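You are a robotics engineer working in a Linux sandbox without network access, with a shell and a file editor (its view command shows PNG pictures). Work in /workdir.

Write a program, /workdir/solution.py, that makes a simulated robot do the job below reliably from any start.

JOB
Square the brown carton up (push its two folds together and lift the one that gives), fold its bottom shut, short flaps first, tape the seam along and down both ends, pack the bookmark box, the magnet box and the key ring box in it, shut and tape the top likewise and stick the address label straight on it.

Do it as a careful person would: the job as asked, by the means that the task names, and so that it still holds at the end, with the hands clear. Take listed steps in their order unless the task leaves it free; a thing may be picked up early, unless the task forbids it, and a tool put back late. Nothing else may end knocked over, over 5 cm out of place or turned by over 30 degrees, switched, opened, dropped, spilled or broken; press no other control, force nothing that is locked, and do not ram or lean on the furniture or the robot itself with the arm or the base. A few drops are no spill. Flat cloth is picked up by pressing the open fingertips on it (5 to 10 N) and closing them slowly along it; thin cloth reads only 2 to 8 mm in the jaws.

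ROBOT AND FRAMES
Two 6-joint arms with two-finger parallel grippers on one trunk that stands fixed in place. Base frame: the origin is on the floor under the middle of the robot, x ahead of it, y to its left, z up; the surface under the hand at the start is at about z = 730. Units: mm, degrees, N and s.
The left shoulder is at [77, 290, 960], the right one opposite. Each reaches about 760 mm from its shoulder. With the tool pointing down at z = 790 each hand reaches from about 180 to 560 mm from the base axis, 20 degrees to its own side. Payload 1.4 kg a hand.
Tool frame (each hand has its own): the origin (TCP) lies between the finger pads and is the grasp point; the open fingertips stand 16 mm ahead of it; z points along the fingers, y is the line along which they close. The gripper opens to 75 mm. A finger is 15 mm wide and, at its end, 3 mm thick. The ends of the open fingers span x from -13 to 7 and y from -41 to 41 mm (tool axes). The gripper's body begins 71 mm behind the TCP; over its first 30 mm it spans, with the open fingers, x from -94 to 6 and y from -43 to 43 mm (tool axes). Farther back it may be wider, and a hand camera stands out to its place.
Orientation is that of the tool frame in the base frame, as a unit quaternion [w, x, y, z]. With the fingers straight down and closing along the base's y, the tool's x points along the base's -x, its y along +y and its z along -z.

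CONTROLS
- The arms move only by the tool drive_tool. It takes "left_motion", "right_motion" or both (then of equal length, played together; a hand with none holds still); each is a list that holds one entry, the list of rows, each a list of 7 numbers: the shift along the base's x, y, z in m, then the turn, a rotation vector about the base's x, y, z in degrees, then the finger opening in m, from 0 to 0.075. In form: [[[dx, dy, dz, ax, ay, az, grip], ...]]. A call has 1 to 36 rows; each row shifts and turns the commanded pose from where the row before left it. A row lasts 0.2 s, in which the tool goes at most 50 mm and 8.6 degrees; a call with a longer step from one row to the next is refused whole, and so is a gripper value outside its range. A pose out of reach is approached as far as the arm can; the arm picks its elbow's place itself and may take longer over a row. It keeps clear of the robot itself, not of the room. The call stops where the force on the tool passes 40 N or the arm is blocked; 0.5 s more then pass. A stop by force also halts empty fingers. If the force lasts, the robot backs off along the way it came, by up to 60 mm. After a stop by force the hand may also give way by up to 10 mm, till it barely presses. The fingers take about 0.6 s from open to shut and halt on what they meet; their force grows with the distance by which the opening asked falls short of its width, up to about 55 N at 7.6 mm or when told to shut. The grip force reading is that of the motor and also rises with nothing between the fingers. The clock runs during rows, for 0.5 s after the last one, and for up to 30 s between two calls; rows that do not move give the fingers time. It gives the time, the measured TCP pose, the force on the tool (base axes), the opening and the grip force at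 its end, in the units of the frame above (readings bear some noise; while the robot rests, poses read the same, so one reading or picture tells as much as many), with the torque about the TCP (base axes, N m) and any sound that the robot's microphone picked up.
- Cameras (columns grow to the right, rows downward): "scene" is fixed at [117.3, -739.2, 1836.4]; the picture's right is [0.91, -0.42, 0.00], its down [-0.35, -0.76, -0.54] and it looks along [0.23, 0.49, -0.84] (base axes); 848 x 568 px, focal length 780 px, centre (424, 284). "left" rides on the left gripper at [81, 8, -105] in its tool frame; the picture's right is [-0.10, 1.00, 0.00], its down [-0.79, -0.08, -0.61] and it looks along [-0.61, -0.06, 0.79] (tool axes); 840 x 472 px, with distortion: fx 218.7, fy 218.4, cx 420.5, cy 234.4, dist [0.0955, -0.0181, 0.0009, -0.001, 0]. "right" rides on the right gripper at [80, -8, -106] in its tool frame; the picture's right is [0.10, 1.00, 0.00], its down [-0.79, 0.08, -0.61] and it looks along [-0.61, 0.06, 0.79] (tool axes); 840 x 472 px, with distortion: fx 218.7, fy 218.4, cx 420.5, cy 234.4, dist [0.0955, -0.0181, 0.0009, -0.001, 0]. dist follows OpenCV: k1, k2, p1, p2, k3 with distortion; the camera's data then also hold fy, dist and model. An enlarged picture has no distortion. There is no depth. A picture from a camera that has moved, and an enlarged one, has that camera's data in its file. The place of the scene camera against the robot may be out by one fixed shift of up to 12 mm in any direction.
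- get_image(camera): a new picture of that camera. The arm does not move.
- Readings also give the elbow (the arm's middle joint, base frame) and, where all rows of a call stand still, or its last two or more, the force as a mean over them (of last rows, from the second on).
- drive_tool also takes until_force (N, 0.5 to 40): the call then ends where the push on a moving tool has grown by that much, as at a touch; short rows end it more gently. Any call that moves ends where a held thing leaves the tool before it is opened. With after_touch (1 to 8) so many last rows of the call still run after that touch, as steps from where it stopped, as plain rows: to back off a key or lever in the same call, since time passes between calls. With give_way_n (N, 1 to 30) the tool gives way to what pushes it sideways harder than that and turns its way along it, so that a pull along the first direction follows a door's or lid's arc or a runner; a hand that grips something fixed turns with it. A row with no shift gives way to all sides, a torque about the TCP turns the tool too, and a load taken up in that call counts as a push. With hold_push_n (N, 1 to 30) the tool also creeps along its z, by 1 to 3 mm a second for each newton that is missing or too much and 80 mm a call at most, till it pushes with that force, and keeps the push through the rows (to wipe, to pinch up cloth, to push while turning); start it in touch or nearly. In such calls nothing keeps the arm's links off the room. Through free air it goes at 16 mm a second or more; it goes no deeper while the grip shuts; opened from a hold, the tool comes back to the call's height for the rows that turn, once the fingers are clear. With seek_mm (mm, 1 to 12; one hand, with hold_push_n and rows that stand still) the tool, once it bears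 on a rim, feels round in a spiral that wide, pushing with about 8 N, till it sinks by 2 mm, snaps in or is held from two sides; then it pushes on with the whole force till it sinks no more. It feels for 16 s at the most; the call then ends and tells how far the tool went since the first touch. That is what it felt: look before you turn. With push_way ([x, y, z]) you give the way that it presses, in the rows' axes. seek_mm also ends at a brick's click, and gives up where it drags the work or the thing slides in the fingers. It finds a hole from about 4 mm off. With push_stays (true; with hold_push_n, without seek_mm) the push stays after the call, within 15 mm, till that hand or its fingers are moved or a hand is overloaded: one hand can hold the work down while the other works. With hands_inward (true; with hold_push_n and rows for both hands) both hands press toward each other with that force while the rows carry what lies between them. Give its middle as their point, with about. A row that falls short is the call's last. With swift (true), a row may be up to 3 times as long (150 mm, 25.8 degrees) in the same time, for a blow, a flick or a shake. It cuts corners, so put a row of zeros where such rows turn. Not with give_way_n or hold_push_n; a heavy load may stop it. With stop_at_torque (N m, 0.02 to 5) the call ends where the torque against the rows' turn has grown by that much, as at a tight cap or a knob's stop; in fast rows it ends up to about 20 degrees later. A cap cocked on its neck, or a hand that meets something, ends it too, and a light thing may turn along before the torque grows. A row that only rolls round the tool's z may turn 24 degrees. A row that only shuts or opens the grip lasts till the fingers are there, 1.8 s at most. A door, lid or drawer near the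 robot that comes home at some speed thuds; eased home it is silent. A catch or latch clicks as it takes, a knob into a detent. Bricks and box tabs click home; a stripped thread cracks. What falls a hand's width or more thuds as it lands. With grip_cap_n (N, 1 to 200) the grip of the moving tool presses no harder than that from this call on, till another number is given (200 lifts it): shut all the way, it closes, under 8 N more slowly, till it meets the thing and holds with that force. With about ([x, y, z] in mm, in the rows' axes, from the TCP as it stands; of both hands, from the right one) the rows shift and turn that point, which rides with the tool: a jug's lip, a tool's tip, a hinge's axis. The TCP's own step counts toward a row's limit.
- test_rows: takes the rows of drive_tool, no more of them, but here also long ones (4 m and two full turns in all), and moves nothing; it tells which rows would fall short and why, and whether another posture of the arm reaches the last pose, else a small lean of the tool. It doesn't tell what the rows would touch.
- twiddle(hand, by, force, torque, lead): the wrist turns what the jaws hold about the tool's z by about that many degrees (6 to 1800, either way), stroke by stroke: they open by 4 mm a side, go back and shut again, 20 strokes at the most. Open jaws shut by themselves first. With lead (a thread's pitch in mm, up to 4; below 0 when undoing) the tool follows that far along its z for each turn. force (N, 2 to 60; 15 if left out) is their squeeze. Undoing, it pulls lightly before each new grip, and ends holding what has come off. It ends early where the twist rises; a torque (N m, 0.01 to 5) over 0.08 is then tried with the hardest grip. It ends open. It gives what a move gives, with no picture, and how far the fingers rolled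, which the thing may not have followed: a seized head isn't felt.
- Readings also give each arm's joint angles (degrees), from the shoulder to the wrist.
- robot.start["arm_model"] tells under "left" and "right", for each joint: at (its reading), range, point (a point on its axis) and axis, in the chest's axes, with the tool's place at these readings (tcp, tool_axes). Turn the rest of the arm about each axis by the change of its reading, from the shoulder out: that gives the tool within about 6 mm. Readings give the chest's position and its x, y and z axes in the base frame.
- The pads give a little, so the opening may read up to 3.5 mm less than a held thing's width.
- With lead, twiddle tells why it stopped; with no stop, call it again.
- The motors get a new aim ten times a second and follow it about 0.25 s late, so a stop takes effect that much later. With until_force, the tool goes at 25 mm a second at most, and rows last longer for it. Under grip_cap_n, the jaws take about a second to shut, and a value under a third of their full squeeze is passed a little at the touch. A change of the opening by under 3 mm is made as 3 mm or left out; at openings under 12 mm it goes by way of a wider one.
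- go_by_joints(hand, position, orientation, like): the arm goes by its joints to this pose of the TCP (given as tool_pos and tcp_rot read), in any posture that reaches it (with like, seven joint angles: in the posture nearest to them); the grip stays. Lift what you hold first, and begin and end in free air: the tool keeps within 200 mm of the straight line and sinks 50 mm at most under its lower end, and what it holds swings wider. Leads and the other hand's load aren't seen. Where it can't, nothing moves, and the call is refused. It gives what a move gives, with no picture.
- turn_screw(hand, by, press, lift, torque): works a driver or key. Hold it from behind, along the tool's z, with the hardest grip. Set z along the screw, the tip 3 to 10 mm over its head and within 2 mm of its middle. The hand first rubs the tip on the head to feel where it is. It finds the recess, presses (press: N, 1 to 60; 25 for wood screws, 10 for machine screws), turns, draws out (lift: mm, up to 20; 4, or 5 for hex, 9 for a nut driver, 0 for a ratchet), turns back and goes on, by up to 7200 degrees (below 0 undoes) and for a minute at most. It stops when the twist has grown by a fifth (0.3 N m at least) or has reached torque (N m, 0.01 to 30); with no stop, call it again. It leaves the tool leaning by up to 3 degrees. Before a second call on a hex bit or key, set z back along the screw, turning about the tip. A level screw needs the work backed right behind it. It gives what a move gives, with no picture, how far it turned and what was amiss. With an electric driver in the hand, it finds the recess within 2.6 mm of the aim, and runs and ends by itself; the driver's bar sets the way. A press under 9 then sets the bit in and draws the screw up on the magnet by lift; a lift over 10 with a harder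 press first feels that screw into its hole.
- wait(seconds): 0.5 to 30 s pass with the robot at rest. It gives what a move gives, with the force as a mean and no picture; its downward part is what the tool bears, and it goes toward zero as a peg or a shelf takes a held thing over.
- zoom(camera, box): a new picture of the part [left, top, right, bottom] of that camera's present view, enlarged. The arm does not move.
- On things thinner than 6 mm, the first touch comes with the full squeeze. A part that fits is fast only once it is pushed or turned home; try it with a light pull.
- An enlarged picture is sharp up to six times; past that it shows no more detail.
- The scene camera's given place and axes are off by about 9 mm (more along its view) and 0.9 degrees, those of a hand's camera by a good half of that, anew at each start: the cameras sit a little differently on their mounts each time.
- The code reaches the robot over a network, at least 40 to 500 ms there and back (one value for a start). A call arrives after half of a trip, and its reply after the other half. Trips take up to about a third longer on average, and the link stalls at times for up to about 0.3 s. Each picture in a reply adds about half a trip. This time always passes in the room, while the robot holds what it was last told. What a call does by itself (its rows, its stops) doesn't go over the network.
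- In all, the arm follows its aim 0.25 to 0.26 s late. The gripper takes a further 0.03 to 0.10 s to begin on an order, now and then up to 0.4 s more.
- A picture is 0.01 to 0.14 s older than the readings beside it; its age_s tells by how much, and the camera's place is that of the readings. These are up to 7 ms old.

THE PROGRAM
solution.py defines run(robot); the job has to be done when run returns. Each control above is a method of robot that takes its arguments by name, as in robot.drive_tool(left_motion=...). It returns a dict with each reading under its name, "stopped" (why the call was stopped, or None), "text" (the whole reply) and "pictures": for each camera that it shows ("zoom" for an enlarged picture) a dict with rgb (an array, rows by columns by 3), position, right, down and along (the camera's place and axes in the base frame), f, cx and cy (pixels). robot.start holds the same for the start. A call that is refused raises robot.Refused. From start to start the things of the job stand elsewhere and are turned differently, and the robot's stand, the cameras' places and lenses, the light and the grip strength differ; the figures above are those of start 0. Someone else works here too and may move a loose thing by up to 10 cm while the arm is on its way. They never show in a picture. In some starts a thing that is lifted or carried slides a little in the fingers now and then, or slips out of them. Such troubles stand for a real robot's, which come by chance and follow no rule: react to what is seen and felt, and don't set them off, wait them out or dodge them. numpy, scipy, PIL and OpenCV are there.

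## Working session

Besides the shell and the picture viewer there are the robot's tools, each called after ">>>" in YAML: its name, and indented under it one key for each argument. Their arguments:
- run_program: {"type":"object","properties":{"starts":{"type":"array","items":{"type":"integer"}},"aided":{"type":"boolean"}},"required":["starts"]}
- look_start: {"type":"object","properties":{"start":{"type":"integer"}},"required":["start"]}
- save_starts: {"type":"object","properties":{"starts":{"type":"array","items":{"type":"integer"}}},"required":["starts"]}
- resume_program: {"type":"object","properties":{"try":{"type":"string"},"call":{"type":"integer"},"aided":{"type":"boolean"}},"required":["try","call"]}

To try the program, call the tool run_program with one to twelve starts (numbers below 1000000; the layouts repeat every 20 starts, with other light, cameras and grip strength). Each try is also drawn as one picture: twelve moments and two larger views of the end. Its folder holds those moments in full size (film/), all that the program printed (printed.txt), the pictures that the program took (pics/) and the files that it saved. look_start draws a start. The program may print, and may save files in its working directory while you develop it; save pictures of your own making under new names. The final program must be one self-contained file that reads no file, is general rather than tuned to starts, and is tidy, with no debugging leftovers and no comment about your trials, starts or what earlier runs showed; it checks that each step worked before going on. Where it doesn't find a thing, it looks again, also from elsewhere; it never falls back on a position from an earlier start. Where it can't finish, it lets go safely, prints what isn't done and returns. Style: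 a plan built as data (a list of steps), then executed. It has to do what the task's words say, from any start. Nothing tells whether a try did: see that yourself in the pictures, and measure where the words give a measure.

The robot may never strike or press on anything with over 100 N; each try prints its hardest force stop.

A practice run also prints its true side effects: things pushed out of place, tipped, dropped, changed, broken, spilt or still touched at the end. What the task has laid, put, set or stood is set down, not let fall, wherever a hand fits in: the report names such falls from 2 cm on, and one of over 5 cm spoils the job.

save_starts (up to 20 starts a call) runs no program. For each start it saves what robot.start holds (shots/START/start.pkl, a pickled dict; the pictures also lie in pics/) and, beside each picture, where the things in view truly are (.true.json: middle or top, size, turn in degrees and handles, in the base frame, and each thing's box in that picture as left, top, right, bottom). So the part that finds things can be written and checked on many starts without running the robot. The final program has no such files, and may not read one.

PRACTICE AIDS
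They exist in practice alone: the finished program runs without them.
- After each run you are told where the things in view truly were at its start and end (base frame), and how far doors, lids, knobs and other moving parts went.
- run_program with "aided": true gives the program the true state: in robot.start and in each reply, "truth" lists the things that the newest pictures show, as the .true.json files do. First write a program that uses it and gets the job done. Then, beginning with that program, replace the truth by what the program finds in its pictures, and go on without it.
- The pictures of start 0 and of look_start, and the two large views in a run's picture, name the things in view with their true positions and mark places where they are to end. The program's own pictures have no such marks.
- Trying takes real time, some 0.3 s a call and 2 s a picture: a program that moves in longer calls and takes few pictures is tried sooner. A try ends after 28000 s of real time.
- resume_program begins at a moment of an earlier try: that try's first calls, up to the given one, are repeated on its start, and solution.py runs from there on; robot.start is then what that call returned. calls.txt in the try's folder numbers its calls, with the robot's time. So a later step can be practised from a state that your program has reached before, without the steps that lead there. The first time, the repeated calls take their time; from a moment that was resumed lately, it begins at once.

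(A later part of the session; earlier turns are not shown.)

View /workdir/w/a.png

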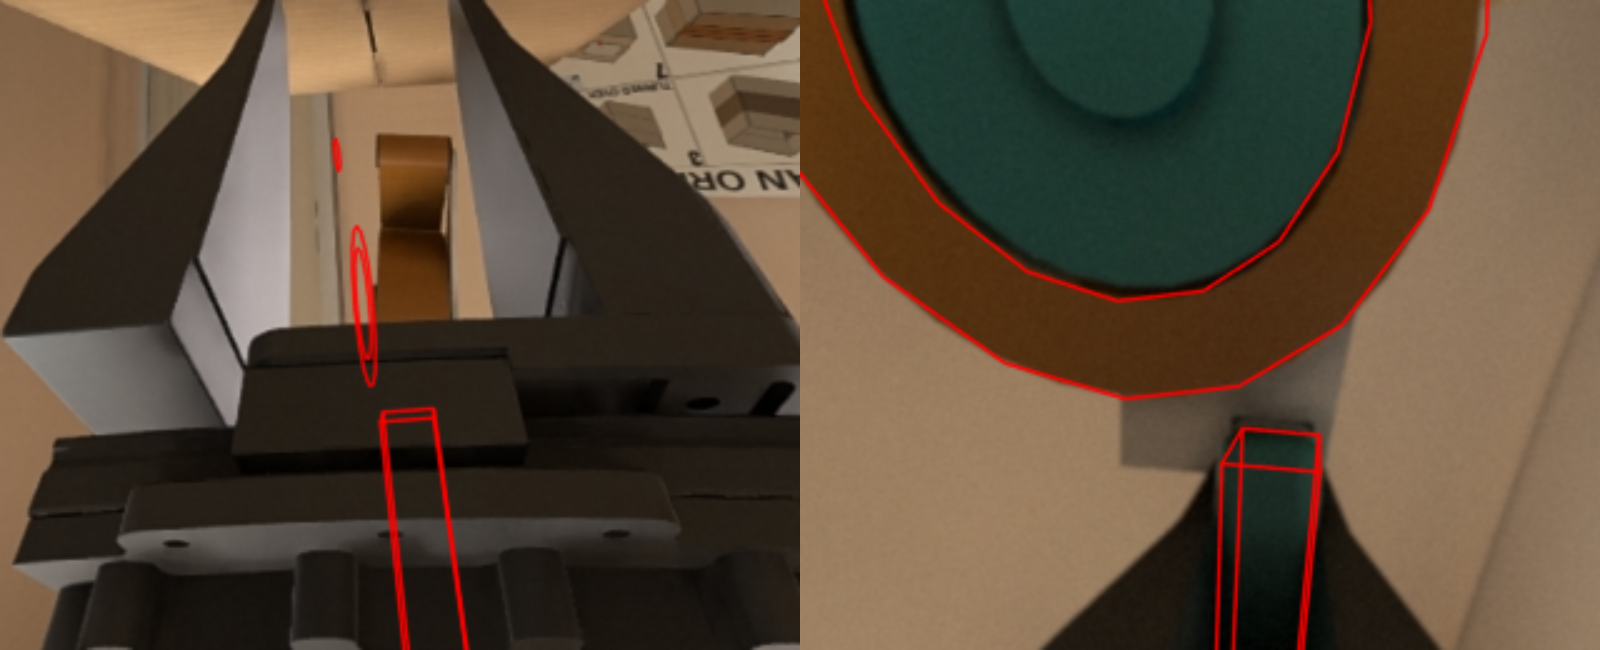

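```bash
cd /workdir/dev && awk '/^class Gun/,/^class Feeder/' ../fin/d_things.py; grep -n "^GUN_\|^FACE" ../fin/d_things.py; cat > /tmp/c6.py <<'E'
import sys; sys.path.insert(0,'/workdir/dev')
from off import *
print=builtins.print
N=("x","y","z","roll","pitch","turn"); ims=[]
for f in sorted(glob.glob('/workdir/runs/09[78]*/load*.pkl')+glob.glob('/workdir/runs/10[02]*/load*.pkl')):
    r=f.split('/')[3]; p=int(f[-7:-4]); job=upgrade(undump(open(f,'rb').read())); mod.RIG[:]=[job.rig]
    if RIGHT not in job.loads or job.loads[RIGHT].name!=GUN: continue
    V=views_of(r,job.rig,[k for k,m in enumerate(metas(r)) if m['number'] in (p-1,p)])
    arm=job.rig[RIGHT]; here=arm.here(); arm.cargo=Gun(arm.cargo.centre,arm.cargo.rotation); g0=arm.cargo.carried(here)
    def piv(a):
        g=g0.varied('pitch',a); return replace(g,centre=g.centre+g0.at(-38,-17,0)-g.at(-38,-17,0))
    F=[refine(piv(a),V,job.screens(GUN),N) for a in (0,-6,-3,3,6,9,12)]
    d=lambda f:(round(float(turn_of(g0.rotation.T@f.thing.rotation)[1])),round(f.match,2))
    b=max(F,key=lambda f:f.match); print(r,p,d(F[0]),'best',d(b),'other',max([d(f)[::-1] for f in F if abs(d(f)[0]-d(b)[0])>2]+[(0,0)]))
    v=V[0]; im=drawn(v,[b.thing]); c=v.pixels(b.thing.at(*GUN_ROLLER)[None])[0].astype(int); ims.append(cv2.resize(im[c[1]-20:c[1]+60,c[0]-40:c[0]+40],(160,160)))
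save(tile(ims,10))
E
python3 /tmp/c6.py | cut -c3- | paste - - | column -t
```

```text
class Gun(Thing):
    """The tape gun as it lies on its side, with x toward its nose."""
    over: int = 0  # how far it is turned about its length from the side on which it can be taken for taping
    spacing, weight, balance = 9, 4.6, (20, -10, 0)

    @property
    def yaw(self):
        return heading(self.rotation[:, 0])

    @cached_property
    def bulk(self):
        return np.column_stack([GUN_BALLS[:, :3] @ self.rotation.T + self.centre, GUN_BALLS[:, 3]])

    def parts(self):
        roll = [block(GUN_HUB, rz(turn), (52, 22, 29)) for turn in (0, 45, 90, 135)]
        return roll + [block((-88.5, -17, 0), np.eye(3), (64.5, 11, 19)), block((118, -36, 0), rz(-35), (44, 16, 29)),
                       spanning((-36, -34, -29), (0, 24, -27))]

    def screens(self):
        roll = [Block(part.centre, part.rotation, part.half - (3, 0, 6)) for part in self.blocks()[:4]]
        return self.blocks()[4:5] + roll * (self.over == ON_RIM)

    def edges(self):
        face = circle(*GUN_HUB[:2], 37, 25) + circle(*GUN_HUB[:2], 53, 24) + circle(*GUN_ROLLER[:2], 11.5, 25, 6)
        back = [(a, b) for a, b in circle(*GUN_HUB[:2], 37, -25) + circle(*GUN_HUB[:2], 53, -24) if a[1] + b[1] > 60]
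        if self.over == FACE_DOWN:
            return back + loop(*(vec(x, y, -27) for x, y in GUN_PLATE)) + cuboid(-94, -17, 58, 10, -10, 24)
        return face + back * (self.over == ON_RIM) + cuboid(-88.5, -17, 64, 10, -17, 17)


def resting_gun(spot, yaw, over=0):
    pitch, height = (20.4, 48) if over == ON_RIM else (0, 29)
    return Gun(at_height(spot, TABLE_Z + height), rz(yaw) @ ry(-pitch) @ rx(over), over)


LABEL_HALF = (57, 38)
FACE_UP, ON_RIM, FACE_DOWN = 0, -90, 180
GUN_HUB, GUN_ROLLER = vec(41, 9.5, 0), vec(142, -51, 0)
GUN_PLATE = ((-36, 24), (70, 27), (151, -43), (143, -52), (96, -41), (-36, -34))  # on the side that usually lies below
GUN_BALLS = np.array([[*(GUN_HUB + 27 * rz(turn)[:, 0] + z * UP), 28] for turn in range(0, 360, 60) for z in (-6, 6)]
                     + [[x, y, z, 15] for x, y in ((142, -51), (125, -32), (105, -20)) for z in (-15, 15)]
                     + [[x, -17, 0, 18] for x in range(-135, -10, 25)])

FLAP = 80
FLAT_SHEAR = 3.0
SIDES = ("far", "left", "near", "right")


@dataclass(frozen=True)
class Carton(Thing):
    """The carton. Its z points to the end that is worked on, its y to the left along the seam.

    shear is the angle between its walls (90 when square). flaps holds how far the four flaps at
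    that end are folded in, under the same for all those at the other end, and taped whether
    the seam at that end is.
    """
    shear: float = 90.0
    flaps: tuple = (0.0, 0.0, 0.0, 0.0)
    under: float = 0.0
    taped: bool = False
    spacing = 16

    @property
    def upright(self):
        return bool(self.rotation[2, 2] > 0.5)

    def flap(self, side):
        return self.flaps[SIDES.index(side)]

    def folded(self, **angles):
        return replace(self, flaps=tuple(angles.get(side, angle) for side, angle in zip(SIDES, self.flaps)))

    def sprung(self):
        """The same carton with nothing holding its flaps down."""
        far, near = (angle * (0.57 if angle > 60 else 1) for angle in (self.flap("far"), self.flap("near")))
        shorts = {side: min(self.flap(side), 68 if far < 25 else 89) for side in HANDS}
        return replace(self.folded(far=far, near=near, **shorts), taped=False)

    def varied(self, name, amount):
        if name in SIDES:
            fixed = self.taped or (name == "near" and not self.upright)
            return self if fixed else self.folded(**{name: min(self.flap(name) + amount, 100 if name in HANDS else 91)})
        if name == "shear":
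            return replace(self, shear=self.shear + amount) if self.upright else self.sheared(self.shear + amount)
        return super().varied(name, amount).resting() if name == "pitch" else super().varied(name, amount)

    def resting(self):
        """The same carton, set down on the table."""
        lowest = (np.reshape(self.edges(), (-1, 3)) @ self.rotation[2]).min()
        return replace(self, centre=at_height(self.centre, TABLE_Z - lowest + 1.7 * (self.under > 45 or not self.upright)))

    def left_fold(self):
        """Of the lying carton: the middle of the fold on its left that lies on the table."""
        return at_height(self.at(0, 110 + 80 * cos_sin(self.shear)[0], 0), TABLE_Z)

    def sheared(self, shear):
        """The lying carton at another shear, with its lower wall where it is."""
        other = replace(self, shear=shear).resting()
        return replace(other, centre=other.centre + self.left_fold() - other.left_fold())

    def turned_about(self):
        """The same carton, seen with its left and right exchanged."""
        return replace(self, rotation=self.rotation @ rz(180), flaps=self.flaps[2:] + self.flaps[:2])

    def wall(self, side):
        """A wall's middle, its outward normal, the way along it, its half length and half height."""
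        c, s = cos_sin(self.shear)
        sign = 1 if side in ("far", "left") else -1
        if side in ("far", "near"):
            return sign * vec(80 * s + 1.7, -80 * c, 0), sign * vec(1, 0, 0), sign * vec(0, 1, 0), 110 + 1.7 * s, 51
        along = vec(-80 * s - 1.7, 80 * c, 0)
        return sign * vec(0, 110 + 1.7 * s, 0), sign * vec(c, s, 0), sign * unit(along), norm(along), 47

    def flap_frame(self, side, angle=None, end=1):
        """The middle of a flap's hinge, and axes: out of the flap, along the hinge, up the flap."""
        middle, out, along, _, height = self.wall(side)
        c, s = cos_sin((self.flap(side) if end > 0 else self.under) if angle is None else angle)
        up = c * end * UP - s * out
        return middle + end * height * UP, np.column_stack([np.cross(along, up), along, up])

    def on_flap(self, side, angle, reach, along=0.0, lift=0.0):
        """A point of a flap folded by that angle: from its hinge, to its left, and off its outer face."""
        hinge, frame = self.flap_frame(side, angle)
        return self.at(*(hinge + frame @ (lift, along, reach)))

    def parts(self):
        parts = []
        for side in SIDES:
            middle, _, along, half, height = self.wall(side)
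            parts.append(block(middle, np.column_stack([np.cross(along, UP), along, UP]), (1.7, half, height)))
            for end in (1, -1):
                hinge, frame = self.flap_frame(side, end=end)
                parts.append(block(hinge + frame[:, 2] * FLAP / 2, frame, (1.7, half - 3.5, FLAP / 2)))
        return parts

    def edges(self):
        edges = []
        for side in SIDES:
            middle, _, along, half, _ = self.wall(side)
            edges.append((middle + half * along - 47 * UP, middle + half * along + 47 * UP))
            for end in (1, -1):
                hinge, frame = self.flap_frame(side, end=end)
                edges += loop(*(hinge + frame @ (0, k * (half - 3.5), reach)
                                for k, reach in ((1, 0), (-1, 0), (-1, FLAP), (1, FLAP))))
        return edges

    def sharp(self):
        sharp = []
        for side, angle in zip(SIDES, self.flaps):
            sharp.append(self.shear > 25 or side in ("left", "right"))
            for bend, taped in ((angle, self.taped), (self.under, self.under > 45)):
                sharp += [bend > 25, True, not taped and (bend < 88 or side in ("far", "near")), True]
        return np.array(sharp)
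230:FACE_UP, ON_RIM, FACE_DOWN = 0, -90, 180
231:GUN_HUB, GUN_ROLLER = vec(41, 9.5, 0), vec(142, -51, 0)
232:GUN_PLATE = ((-36, 24), (70, 27), (151, -43), (143, -52), (96, -41), (-36, -34))  # on the side that usually lies below
233:GUN_BALLS = np.array([[*(GUN_HUB + 27 * rz(turn)[:, 0] + z * UP), 28] for turn in range(0, 360, 60) for z in (-6, 6)]bash: column: command not found
```

View /workdir/w/a.png

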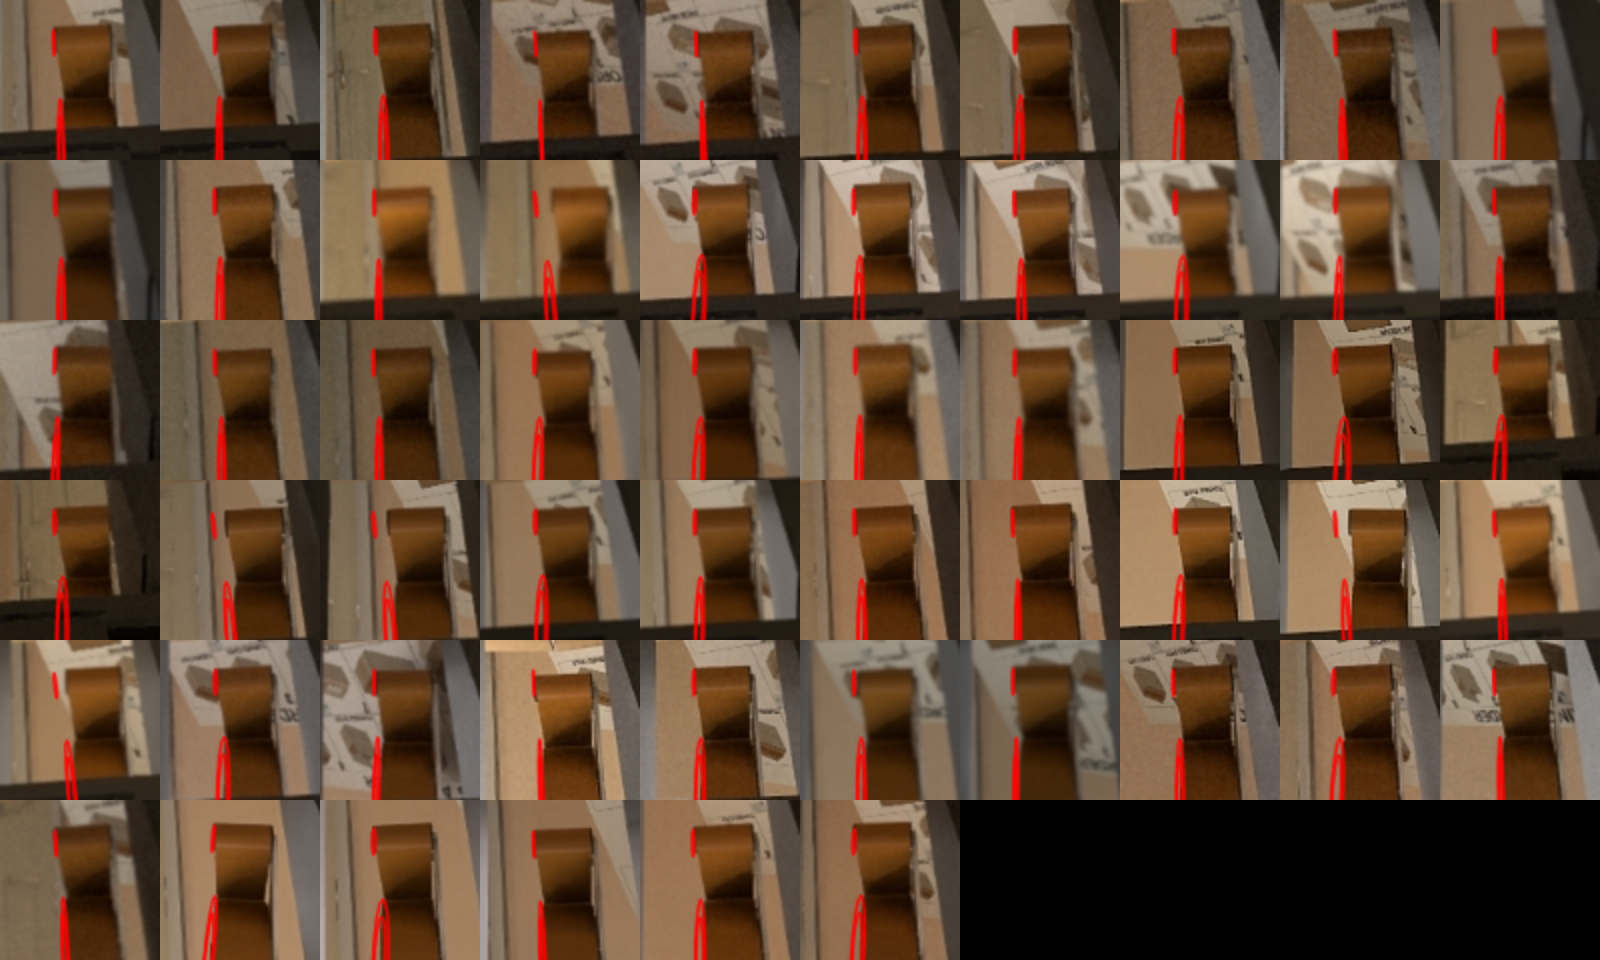

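```bash
cd /workdir/dev && python3 - <<'E'
from ed import sub
sub('d','''        return face + back * (self.over == ON_RIM) + cuboid''','''        if self.rotation[2, 0] < -0.7:  # nose down, the roller is seen from the front as well
            face += circle(*GUN_ROLLER[:2], 11.5, -25, 6) + [(GUN_ROLLER + (12, -2, -24), GUN_ROLLER + (12, -2, 24))]
        return face + back * (self.over == ON_RIM) + cuboid''')
E
python3 /tmp/c6.py | cut -c3- | sed 's/_start/s/' | paste - - -
```

```text
7s20 62 (1, 0.85) best (1, 0.85) other (0.72, -3)	7s20 114 (3, 0.79) best (1, 0.84) other (0.77, -3)	7s21 62 (3, 0.92) best (3, 0.92) other (0.68, 0)
7s22 62 (2, 0.86) best (2, 0.86) other (0.78, -1)	7s22 115 (3, 0.88) best (3, 0.88) other (0.7, 7)	7s25 63 (1, 0.85) best (3, 0.91) other (0.78, -3)
7s25 130 (2, 0.87) best (4, 0.89) other (0.83, -4)	7s27 62 (2, 0.87) best (2, 0.88) other (0, 0)	7s27 113 (2, 0.89) best (2, 0.9) other (0, 0)
7s30 60 (2, 0.83) best (5, 0.85) other (0.83, 2)	7s30 112 (2, 0.84) best (2, 0.85) other (0.67, -1)	7s33 60 (3, 0.84) best (3, 0.84) other (0.4, 10)
7s39 56 (4, 0.9) best (4, 0.9) other (0.74, 0)	7s39 111 (2, 0.9) best (2, 0.9) other (0.85, -3)	8s23 82 (4, 0.88) best (4, 0.89) other (0.86, 1)
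8s23 143 (3, 0.87) best (3, 0.87) other (0.73, -2)	8s23 150 (2, 0.86) best (2, 0.9) other (0, 0)	8s24 68 (2, 0.84) best (2, 0.88) other (0.85, 5)
8s24 124 (2, 0.87) best (3, 0.9) other (0.63, -3)	8s26 65 (2, 0.92) best (2, 0.92) other (0, 0)	8s26 124 (5, 0.85) best (5, 0.85) other (0.54, -9)
8s28 66 (2, 0.93) best (2, 0.95) other (0.65, -6)	8s28 118 (3, 0.91) best (3, 0.91) other (0.72, -1)	8s29 67 (5, 0.79) best (6, 0.85) other (0.83, 3)
8s29 127 (4, 0.87) best (4, 0.87) other (0.68, 0)	8s32 65 (4, 0.82) best (4, 0.83) other (0.6, -5)	8s32 117 (4, 0.81) best (4, 0.86) other (0.69, 0)
8s34 65 (4, 0.82) best (4, 0.86) other (0.61, 0)	8s34 117 (0, 0.8) best (0, 0.82) other (0.81, 5)	0s41 80 (4, 0.84) best (5, 0.87) other (0.84, 1)
0s41 136 (2, 0.91) best (2, 0.91) other (0.69, -4)	0s47 59 (2, 0.84) best (2, 0.88) other (0.84, -3)	0s47 120 (2, 0.86) best (3, 0.86) other (0.81, -3)
0s49 65 (2, 0.88) best (5, 0.89) other (0.88, 2)	0s49 125 (4, 0.92) best (4, 0.92) other (0.68, -4)	0s53 70 (3, 0.8) best (5, 0.83) other (0.81, 2)
0s53 126 (3, 0.91) best (3, 0.92) other (0.83, -1)	0s56 69 (4, 0.89) best (4, 0.92) other (0.3, 10)	0s56 121 (2, 0.73) best (4, 0.91) other (0.88, 7)
0s57 69 (1, 0.88) best (1, 0.88) other (0.4, 12)	0s57 121 (2, 0.87) best (2, 0.88) other (0.81, -3)	0s58 68 (2, 0.9) best (5, 0.91) other (0.9, 2)
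0s58 124 (4, 0.89) best (6, 0.92) other (0.77, 0)	2s80 79 (4, 0.74) best (3, 0.86) other (0.73, 7)	2s80 138 (1, 0.9) best (3, 0.91) other (0.88, 0)
2s82 63 (3, 0.86) best (3, 0.86) other (0, 0)	2s82 115 (3, 0.87) best (5, 0.88) other (0.67, 0)	2s83 65 (3, 0.82) best (3, 0.84) other (0.65, -8)
2s83 121 (3, 0.78) best (5, 0.85) other (0.68, -5)	2s84 63 (2, 0.89) best (4, 0.89) other (0.74, 0)	2s85 68 (1, 0.9) best (1, 0.91) other (0, 0)
2s88 63 (-3, 0.64) best (9, 0.79) other (0.79, 5)	2s88 76 (4, 0.81) best (5, 0.87) other (0.67, -3)	2s88 135 (2, 0.87) best (2, 0.87) other (0.72, -1)
2s95 68 (4, 0.83) best (3, 0.85) other (0.68, -3)	2s95 120 (3, 0.84) best (3, 0.85) other (0.49, -7)	
```

View /workdir/w/a.png

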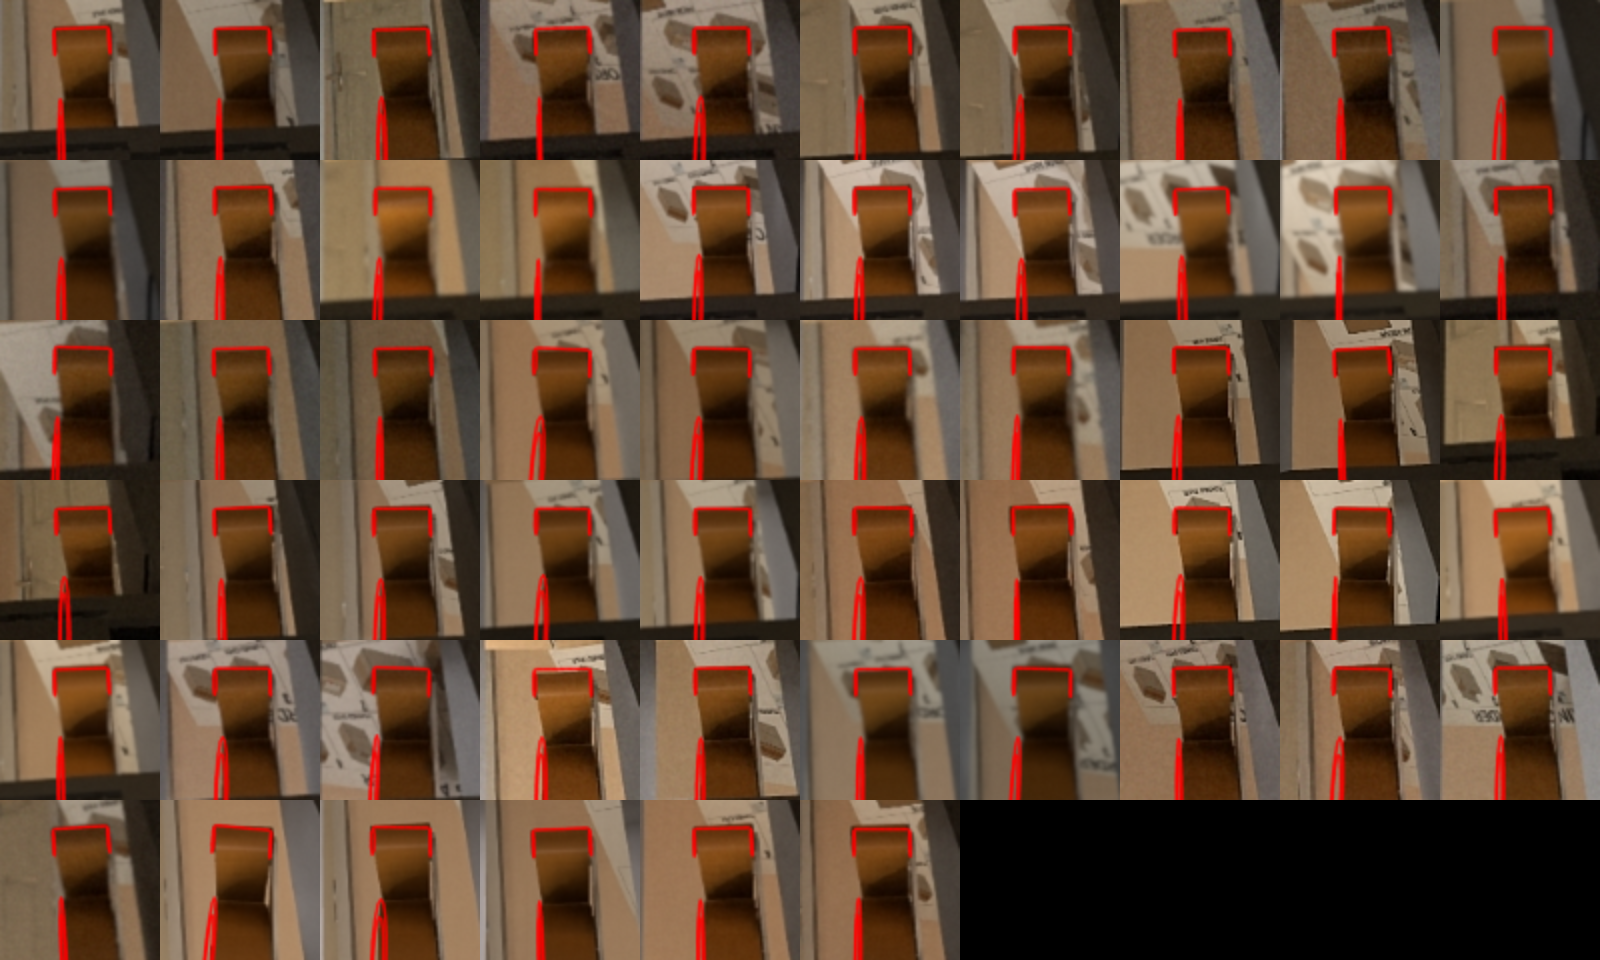

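```bash
cd /workdir/dev && grep -n "sight_load" ../fin/*.py; python3 - <<'E'
from ed import sub
sub('f','''        """Measures how the load lies in the hand."""''','''        """Measures how the load lies in the hand, where it may have swung between the fingers."""''')
sub('f','''        fit = refine(arm.cargo.carried(here), views, self.screens(name), ("x", "y", "z", *turns))
        if fit.match < GOOD_MATCH:''','''        fits = {swing: refine(arm.cargo.carried(replace(here, rotation=here.rotation @ ry(swing))), views, self.screens(name),
                              ("x", "y", "z", *turns)) for swing in both_ways(3, 4)}
        fit = fits[max(fits, key=lambda swing: fits[swing].match - 0.003 * abs(swing))]
        if fit.match < GOOD_MATCH:''')
import glob,re,collections
C=collections.Counter()
for f in sorted(glob.glob('/workdir/runs/*/log.txt')):
    if int(f.split('/')[3][:3])<85: continue
    n=None
    for l in open(f):
        if l.startswith('  load tape'): n=0
        elif n is not None and ' climb:' in l: C[n]+=1; (n<2) and print(f,l[:60]); n=None
        elif n is not None: n+=l.count('rip')
print(C)
E
cat > /tmp/c7.py <<'E'
import sys; sys.path.insert(0,'/workdir/dev')
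from off import *
print=builtins.print
D=[]
for f in sorted(glob.glob('/workdir/runs/09[78]*/load*.pkl')+glob.glob('/workdir/runs/10[02]*/load*.pkl')):
    r=f.split('/')[3]; p=int(f[-7:-4]); job=upgrade(undump(open(f,'rb').read())); mod.RIG[:]=[job.rig]
    if RIGHT not in job.loads or job.loads[RIGHT].name==LABEL: continue
    name=job.loads[RIGHT].name
    V={v.hand:v for v in views_of(r,job.rig,[k for k,m in enumerate(metas(r)) if m['number'] in ((p-1,p) if name==GUN else (p,))])}
    mod.View=lambda rig,h:V[h]; arm=job.rig[RIGHT]
    if name==GUN: arm.cargo=Gun(arm.cargo.centre,arm.cargo.rotation)
    a=arm.cargo; mod._sight(job,RIGHT,list(V),*([] if name==GUN else [("pitch","turn")])); b=arm.cargo; P=GUN_ROLLER*(name==GUN)
    old=eval(re.search(rf'load \w+ p{p} shift(\[.*?\])',open(os.path.dirname(f)+'/log.txt').read())[1]); d=(b.at(*P)-a.at(*P)-old)@a.rotation
    if name==GUN: D.append(d)
    elif norm(d)>2.5: print(r,p,name,d,old,(b.carried(arm.here()).centre-V[RIGHT].truth[name]['centre']))
print(np.median(D,0),np.std(D,0))
E
python3 /tmp/c7.py
```

```text
../fin/f_job.py:88:    def sight_load(self, hand, cameras, turns=("roll", "pitch", "turn")):
../fin/j_tape.py:144:        job.sight_load(RIGHT, HANDS)
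../fin/l_pack.py:51:    job.sight_load(RIGHT, [RIGHT], ("pitch", "turn"))
/workdir/runs/090_start0/log.txt #398 climb:2569/m R[-1,-118,3] F[3,-2,-3] g22 

/workdir/runs/090_start0/log.txt #470 climb:2569/m R[0,-122,4] F[1,-2,-4] g22 

/workdir/runs/090_start11/log.txt #287 climb:2569/m R[1,-117,4] F[0,-2,-6] g22 

/workdir/runs/090_start11/log.txt #373 climb:2569/m R[0,-120,3] F[1,-2,-4] g22 

/workdir/runs/090_start13/log.txt #322 climb:2569/m R[1,-123,3] F[3,-3,-3] g22 

/workdir/runs/090_start14/log.txt #317 climb:2569/m R[1,-117,2] F[1,-1,-6] g22 

/workdir/runs/090_start14/log.txt #397 climb:2569/m R[1,-117,1] F[0,-1,-6] g22 

/workdir/runs/090_start16/log.txt #306 climb:2569/m R[1,-117,3] F[1,-1,-5] g22 

/workdir/runs/090_start8/log.txt #300 climb:2569/m R[2,-114,4] F[2,-1,-4] g22 

/workdir/runs/090_start8/log.txt #623 climb:2569/m R[-1,-120,2] F[0,-1,-5] g22 

/workdir/runs/090_start8/log.txt #716 climb:2569/m R[0,-120,-1] F[2,-2,-5] g22 

/workdir/runs/090_start9/log.txt #317 climb:2569/m R[0,-116,2] F[1,-2,-4] g22 

/workdir/runs/090_start9/log.txt #397 climb:2569/m R[2,-118,1] F[2,-2,-6] g22 

/workdir/runs/098_start32/log.txt #289 climb:2647/m R[3,-115,4] F[4,-3,-3] g22 

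/workdir/runs/102_start88/log.txt #295 climb:2758/m R[4,-111,7] F[2,-1,-3] g22 

Counter({3: 59, 1: 10, 0: 5, 2: 1})
100_start56 86 bookmark box [ 1.2 -1.6  3.5] [-1.2, 1.6, -0.9] [0.6 1.1 2.2]
[-0.   0.1 -0.7] [1.2 1.4 4.2]
```

```bash
cd /workdir/dev && grep -A14 "load tape p65" ../runs/098_start32/log.txt | cut -c1-120 | tail -10; python3 - <<'E'
from ed import sub
sub('j','''    roll(job, FIRST_HALF)
''','''    roll(job, FIRST_HALF)
    if "rip" not in rig.heard:
        roll(job, [Stop(-10, 35, 12), Stop(-90, 50, 20)])
        job.holding = True
        raise Trouble("no tape is heard to come off the roll")
''')
E
cat > /tmp/c8.py <<'E'
import sys; sys.path.insert(0,'/workdir/dev')
from top import *
save(tile([top(undump(open(f'/tmp/off/fail{a}.pkl','rb').read()).things,a) for a in sys.argv[1:]],3))
E
./N 40 99
```

```text
#285 roll:2637/m R[3,-129,-39] F[3,1,-3] g22 
#286 roll:2637/m R[1,-112,-41] F[5,-4,-3] g22 d[-22,20,6] 
#287 roll:2637/m R[0,-113,-27] F[4,-3,-6] g22 d[-23,21,8] 
#288 roll:2637/m R[1,-112,-9] F[4,-3,-5] g22 d[-23,20,8]  >> heard: rip
#289 climb:2647/m R[3,-115,4] F[4,-3,-3] g22 
#290 climb:2647/m R[3,-113,8] F[3,-1,-2] g22 
#291 climb:2647/m R[5,-108,12] F[3,0,-3] g22 
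#292 roll:2637/m R[-8,-100,12] F[2,-2,2] g22 
#293 roll:2637/m R[4,-57,18] F[-1,0,4] g22  >> heard: rip
#294 roll:2637/m R[0,-19,19] F[-1,-2,2] g22  >> heard: rip
40 L0 FAIL 8 8s 8:no tape is heard to come off the roll.
41 L1 FAIL 8 23s 8:no tape is heard to come off the roll.
42 L2 FAIL 8 8s 1:SLIP key [321, 100]32 | 8:no tape is heard to come off the roll.
43 L3 FAIL 8 23s 1:SLIP book[353, 215]178 | 2:MOVE tape[302, -618] | 8:no tape is heard to come off the roll.
44 L4 FAIL 8 9s 8:no tape is heard to come off the roll. | 8:MOVE tape[379, -663]
45 L5 FAIL 8 23s 8:no tape is heard to come off the roll.
46 L6 FAIL 8 23s 8:no tape is heard to come off the roll.
47 L7 FAIL 8 8s 8:no tape is heard to come off the roll.
48 L8 FAIL 8 8s 3:MOVE cart[442, -220] | 8:no tape is heard to come off the roll.
49 L9 FAIL 8 22s 1:MOVE key [202, -87] | 8:no tape is heard to come off the roll.
50 L10 FAIL 8 9s 8:no tape is heard to come off the roll.
51 L11 FAIL 8 8s 1:SLIP key [344, 126]-43 | 8:no tape is heard to come off the roll.
52 L12 FAIL 8 8s 2:MOVE tape[555, -537] | 8:no tape is heard to come off the roll.
53 L13 FAIL 8 7s 8:no tape is heard to come off the roll.
54 L14 FAIL 8 8s 8:no tape is heard to come off the roll.
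55 L15 FAIL 8 22s 8:no tape is heard to come off the roll.
56 L16 FAIL 8 10s 1:SLIP book[284, 152]5 | 8:no tape is heard to come off the roll.
57 L17 FAIL 8 11s 1:SLIP book[427, 202]5 | 2:MOVE tape[464, -536] | 8:no tape is heard to come off the roll.
58 L18 FAIL 8 29s 1:MOVE book[309, 78] | 8:no tape is heard to come off the roll.
59 L19 FAIL 8 7s 8:MOVE tape[486, -564] | 8:no tape is heard to come off the roll.
60 L0 FAIL 8 8s 1:SLIP key [381, 152]-79 | 3:MOVE cart[425, -280] | 8:no tape is heard to come off the roll.
61 L1 FAIL 8 43s 1:MOVE magn[391, 81] | 8:no tape is heard to come off the roll.
62 L2 FAIL 8 7s 3:MOVE cart[454, -267] | 8:no tape is heard to come off the roll.
63 L3 FAIL 8 20s 8:no tape is heard to come off the roll. | 8:MOVE tape[278, -563]
64 L4 FAIL 8 9s 8:no tape is heard to come off the roll.
65 L5 FAIL 8 19s 8:no tape is heard to come off the roll. | 8:MOVE tape[420, -629]
66 L6 FAIL 8 22s 8:no tape is heard to come off the roll.
67 L7 FAIL 8 9s 1:MOVE magn[494, 176] | 1:SLIP key [392, 307]23 | 8:no tape is heard to come off the roll.
68 L8 FAIL 8 8s 3:MOVE cart[421, -135] | 8:no tape is heard to come off the roll.
69 L9 FAIL 8 23s 1:MOVE key [294, -8] | 8:no tape is heard to come off the roll.
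70 L10 FAIL 8 9s 8:MOVE tape[450, -556] | 8:no tape is heard to come off the roll.
71 L11 FAIL 8 8s 8:no tape is heard to come off the roll. | 8:MOVE tape[457, -568]
72 L12 FAIL 8 7s 8:no tape is heard to come off the roll.
73 L13 FAIL 8 9s 1:SLIP book[379, 162]-37 | 8:no tape is heard to come off the roll.
74 L14 FAIL 8 8s 8:no tape is heard to come off the roll.
75 L15 FAIL 8 21s 8:no tape is heard to come off the roll. | 8:MOVE tape[502, -594]
76 L16 FAIL 8 8s 8:no tape is heard to come off the roll.
77 L17 FAIL 8 8s 8:no tape is heard to come off the roll.
78 L18 FAIL 8 25s 1:MOVE book[261, 86] | 8:no tape is heard to come off the roll.
79 L19 FAIL 8 6s 8:no tape is heard to come off the roll.
80 L0 FAIL 8 7s 8:no tape is heard to come off the roll.
81 L1 FAIL 8 25s 8:no tape is heard to come off the roll. | 8:MOVE tape[382, -572]
82 L2 FAIL 8 7s 8:no tape is heard to come off the roll.
83 L3 FAIL 8 20s 1:SLIP key [302, 150]-28 | 8:no tape is heard to come off the roll.
84 L4 FAIL 8 9s 8:no tape is heard to come off the roll.
85 L5 FAIL 1 55s 1:SLIP book[238, 28]-68 | 1:there is no room to set the boxes aside.
86 L6 FAIL 8 23s 1:MOVE book[216, 191] | 8:no tape is heard to come off the roll.
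87 L7 FAIL 8 11s 8:no tape is heard to come off the roll. | 8:MOVE tape[432, -526]
88 L8 FAIL 8 8s 8:no tape is heard to come off the roll.
89 L9 FAIL 8 23s 3:MOVE cart[374, -222] | 8:no tape is heard to come off the roll.
90 L10 FAIL 8 9s 8:no tape is heard to come off the roll. | 8:MOVE tape[488, -589]
91 L11 FAIL 8 9s 8:no tape is heard to come off the roll. | 8:MOVE tape[430, -659]
92 L12 FAIL 8 10s 1:SLIP book[388, 91]-58 | 8:no tape is heard to come off the roll. | 8:MOVE tape[403, -708]
93 L13 FAIL 8 8s 8:no tape is heard to come off the roll.
94 L14 FAIL 8 9s 8:no tape is heard to come off the roll. | 8:MOVE tape[378, -662]
95 L15 FAIL 8 22s 1:MOVE magn[580, -7] | 8:no tape is heard to come off the roll.
96 L16 FAIL 8 9s 8:no tape is heard to come off the roll.
97 L17 FAIL 8 10s 3:MOVE cart[409, -234] | 8:no tape is heard to come off the roll.
98 L18 FAIL 8 20s 8:no tape is heard to come off the roll.
99 L19 FAIL 8 7s 8:no tape is heard to come off the roll. | 8:MOVE tape[463, -569]
clean: 0
```

```bash
cd /workdir/dev && sed -i 's/^def _roll(job,stops):/def _roll(job,stops):\n    job.rig.heard.append("rip")/' dry3.py && TO=3000 ./N 40 239 | cut -c1-260
```

```text
Still running in the background as job /tmp/bash_jobs.1000/b4dd9b14e39b (pid 13757).
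```

```bash
cd /workdir/dev && cat /tmp/nA.txt /tmp/nB.txt | grep -c clean; cat /tmp/nA.txt /tmp/nB.txt | grep -v clean | cut -c1-250; awk '/^def drag/,/^def [a-ce-z]/' ../fin/h_open.py | head -70
```

```text
146
128 L8 FAIL 13 13s 1:SLIP magn[444, 212]-26 | 13:the bookmark box can't be taken where it lies.
164 L4 FAIL 1 6s 1:SLIP magn[410, 167]119 | 1:MOVE key [171, 6] | 1:the key ring box can't be taken where it lies.
176 L16 FAIL 14 14s 1:SLIP magn[559, 160]19 | 14:the magnet box can't be taken where it lies.
206 L6 FAIL 14 26s 14:SLIP magn[488, -74]-28 | 14:the magnet box can't be taken where it lies.
67 L7 FAIL 13 15s 1:MOVE magn[494, 176] | 1:SLIP key [392, 307]23 | 13:the bookmark box can't be taken where it lies.
75 L15 FAIL 13 26s 13:SLIP book[558, -137]139 | 13:the bookmark box can't be taken where it lies.
85 L5 FAIL 1 55s 1:SLIP book[238, 28]-68 | 1:there is no room to set the boxes aside.
129 L9 ok 38s 1:MOVE book[393, 181] | 13:SLIP book[324, -60]7 | 13:the bookmark box can't be taken where it lies.
def drag_tip(carton, hand, depth, tilt, inward):
    point = (carton.at(depth, 80 * SIDE[hand], 52.7) if carton.upright
             else at_height(carton.at(0, 115 * SIDE[hand], depth), TABLE_Z + 7))
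    return tip_at(point, leaning(-inward * SIDE[hand], tilt))


def drag(job, target):
    """Slides the flat or the shut carton over the table under two fingertips."""
    rig = job.rig

    def score(hand, touch, floor):
        moments = [{hand: drag_tip(place, hand, *touch).up(up)} for place in (job.carton, target) for up in (5, 50)]
        return rig.ease(moments, [CARTON], floor)

    def tips(place, up=0):
        return {hand: drag_tip(place, hand, *touches[hand]).up(up) for hand in HANDS}

    options = nearest_first(both_ways(45, 2), (15, 0, 30, 40, -12), (10, 45, 80))
    touches = {hand: choose(options, partial(score, hand), "slide the carton", enough=15) for hand in HANDS}
    job.approach(CARTON, tips(job.carton, 50))
    rig.move(tips(job.carton, 30))
    rig.settle(*HANDS)
    level = {hand: rig.feel_down(hand, 45, 5).point[2] for hand in HANDS}

    def pressed(place):
        return {hand: aim.up(level[hand] - aim.point[2]).pushing(-DRAG_FORCE * UP) for hand, aim in tips(place).items()}

    rig.move(*map(pressed, [job.carton, *(slide_way(job, target) or [target])]), speed=10)
    for _ in range(2):
        for hand in HANDS:
            rig[hand].correct(0.9, UP)
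        rig.move(pressed(target))
    for hand in HANDS:
        rig[hand].trim = np.zeros(6)
    job.carton = target if target.upright else target.sheared(FLAT_SHEAR)
    rig.move(tips(target), tips(target, 50))
    if not job.glance(CARTON, HANDS, spans={"x": 21, "y": 21}):
        job.find(CARTON, RIGHT)


def slide_way(job, target):
```

```bash
cd /workdir/dev && python3 /tmp/c8.py 128 164 176 206 67 75 85 35 36
```

```text
(no output)
```

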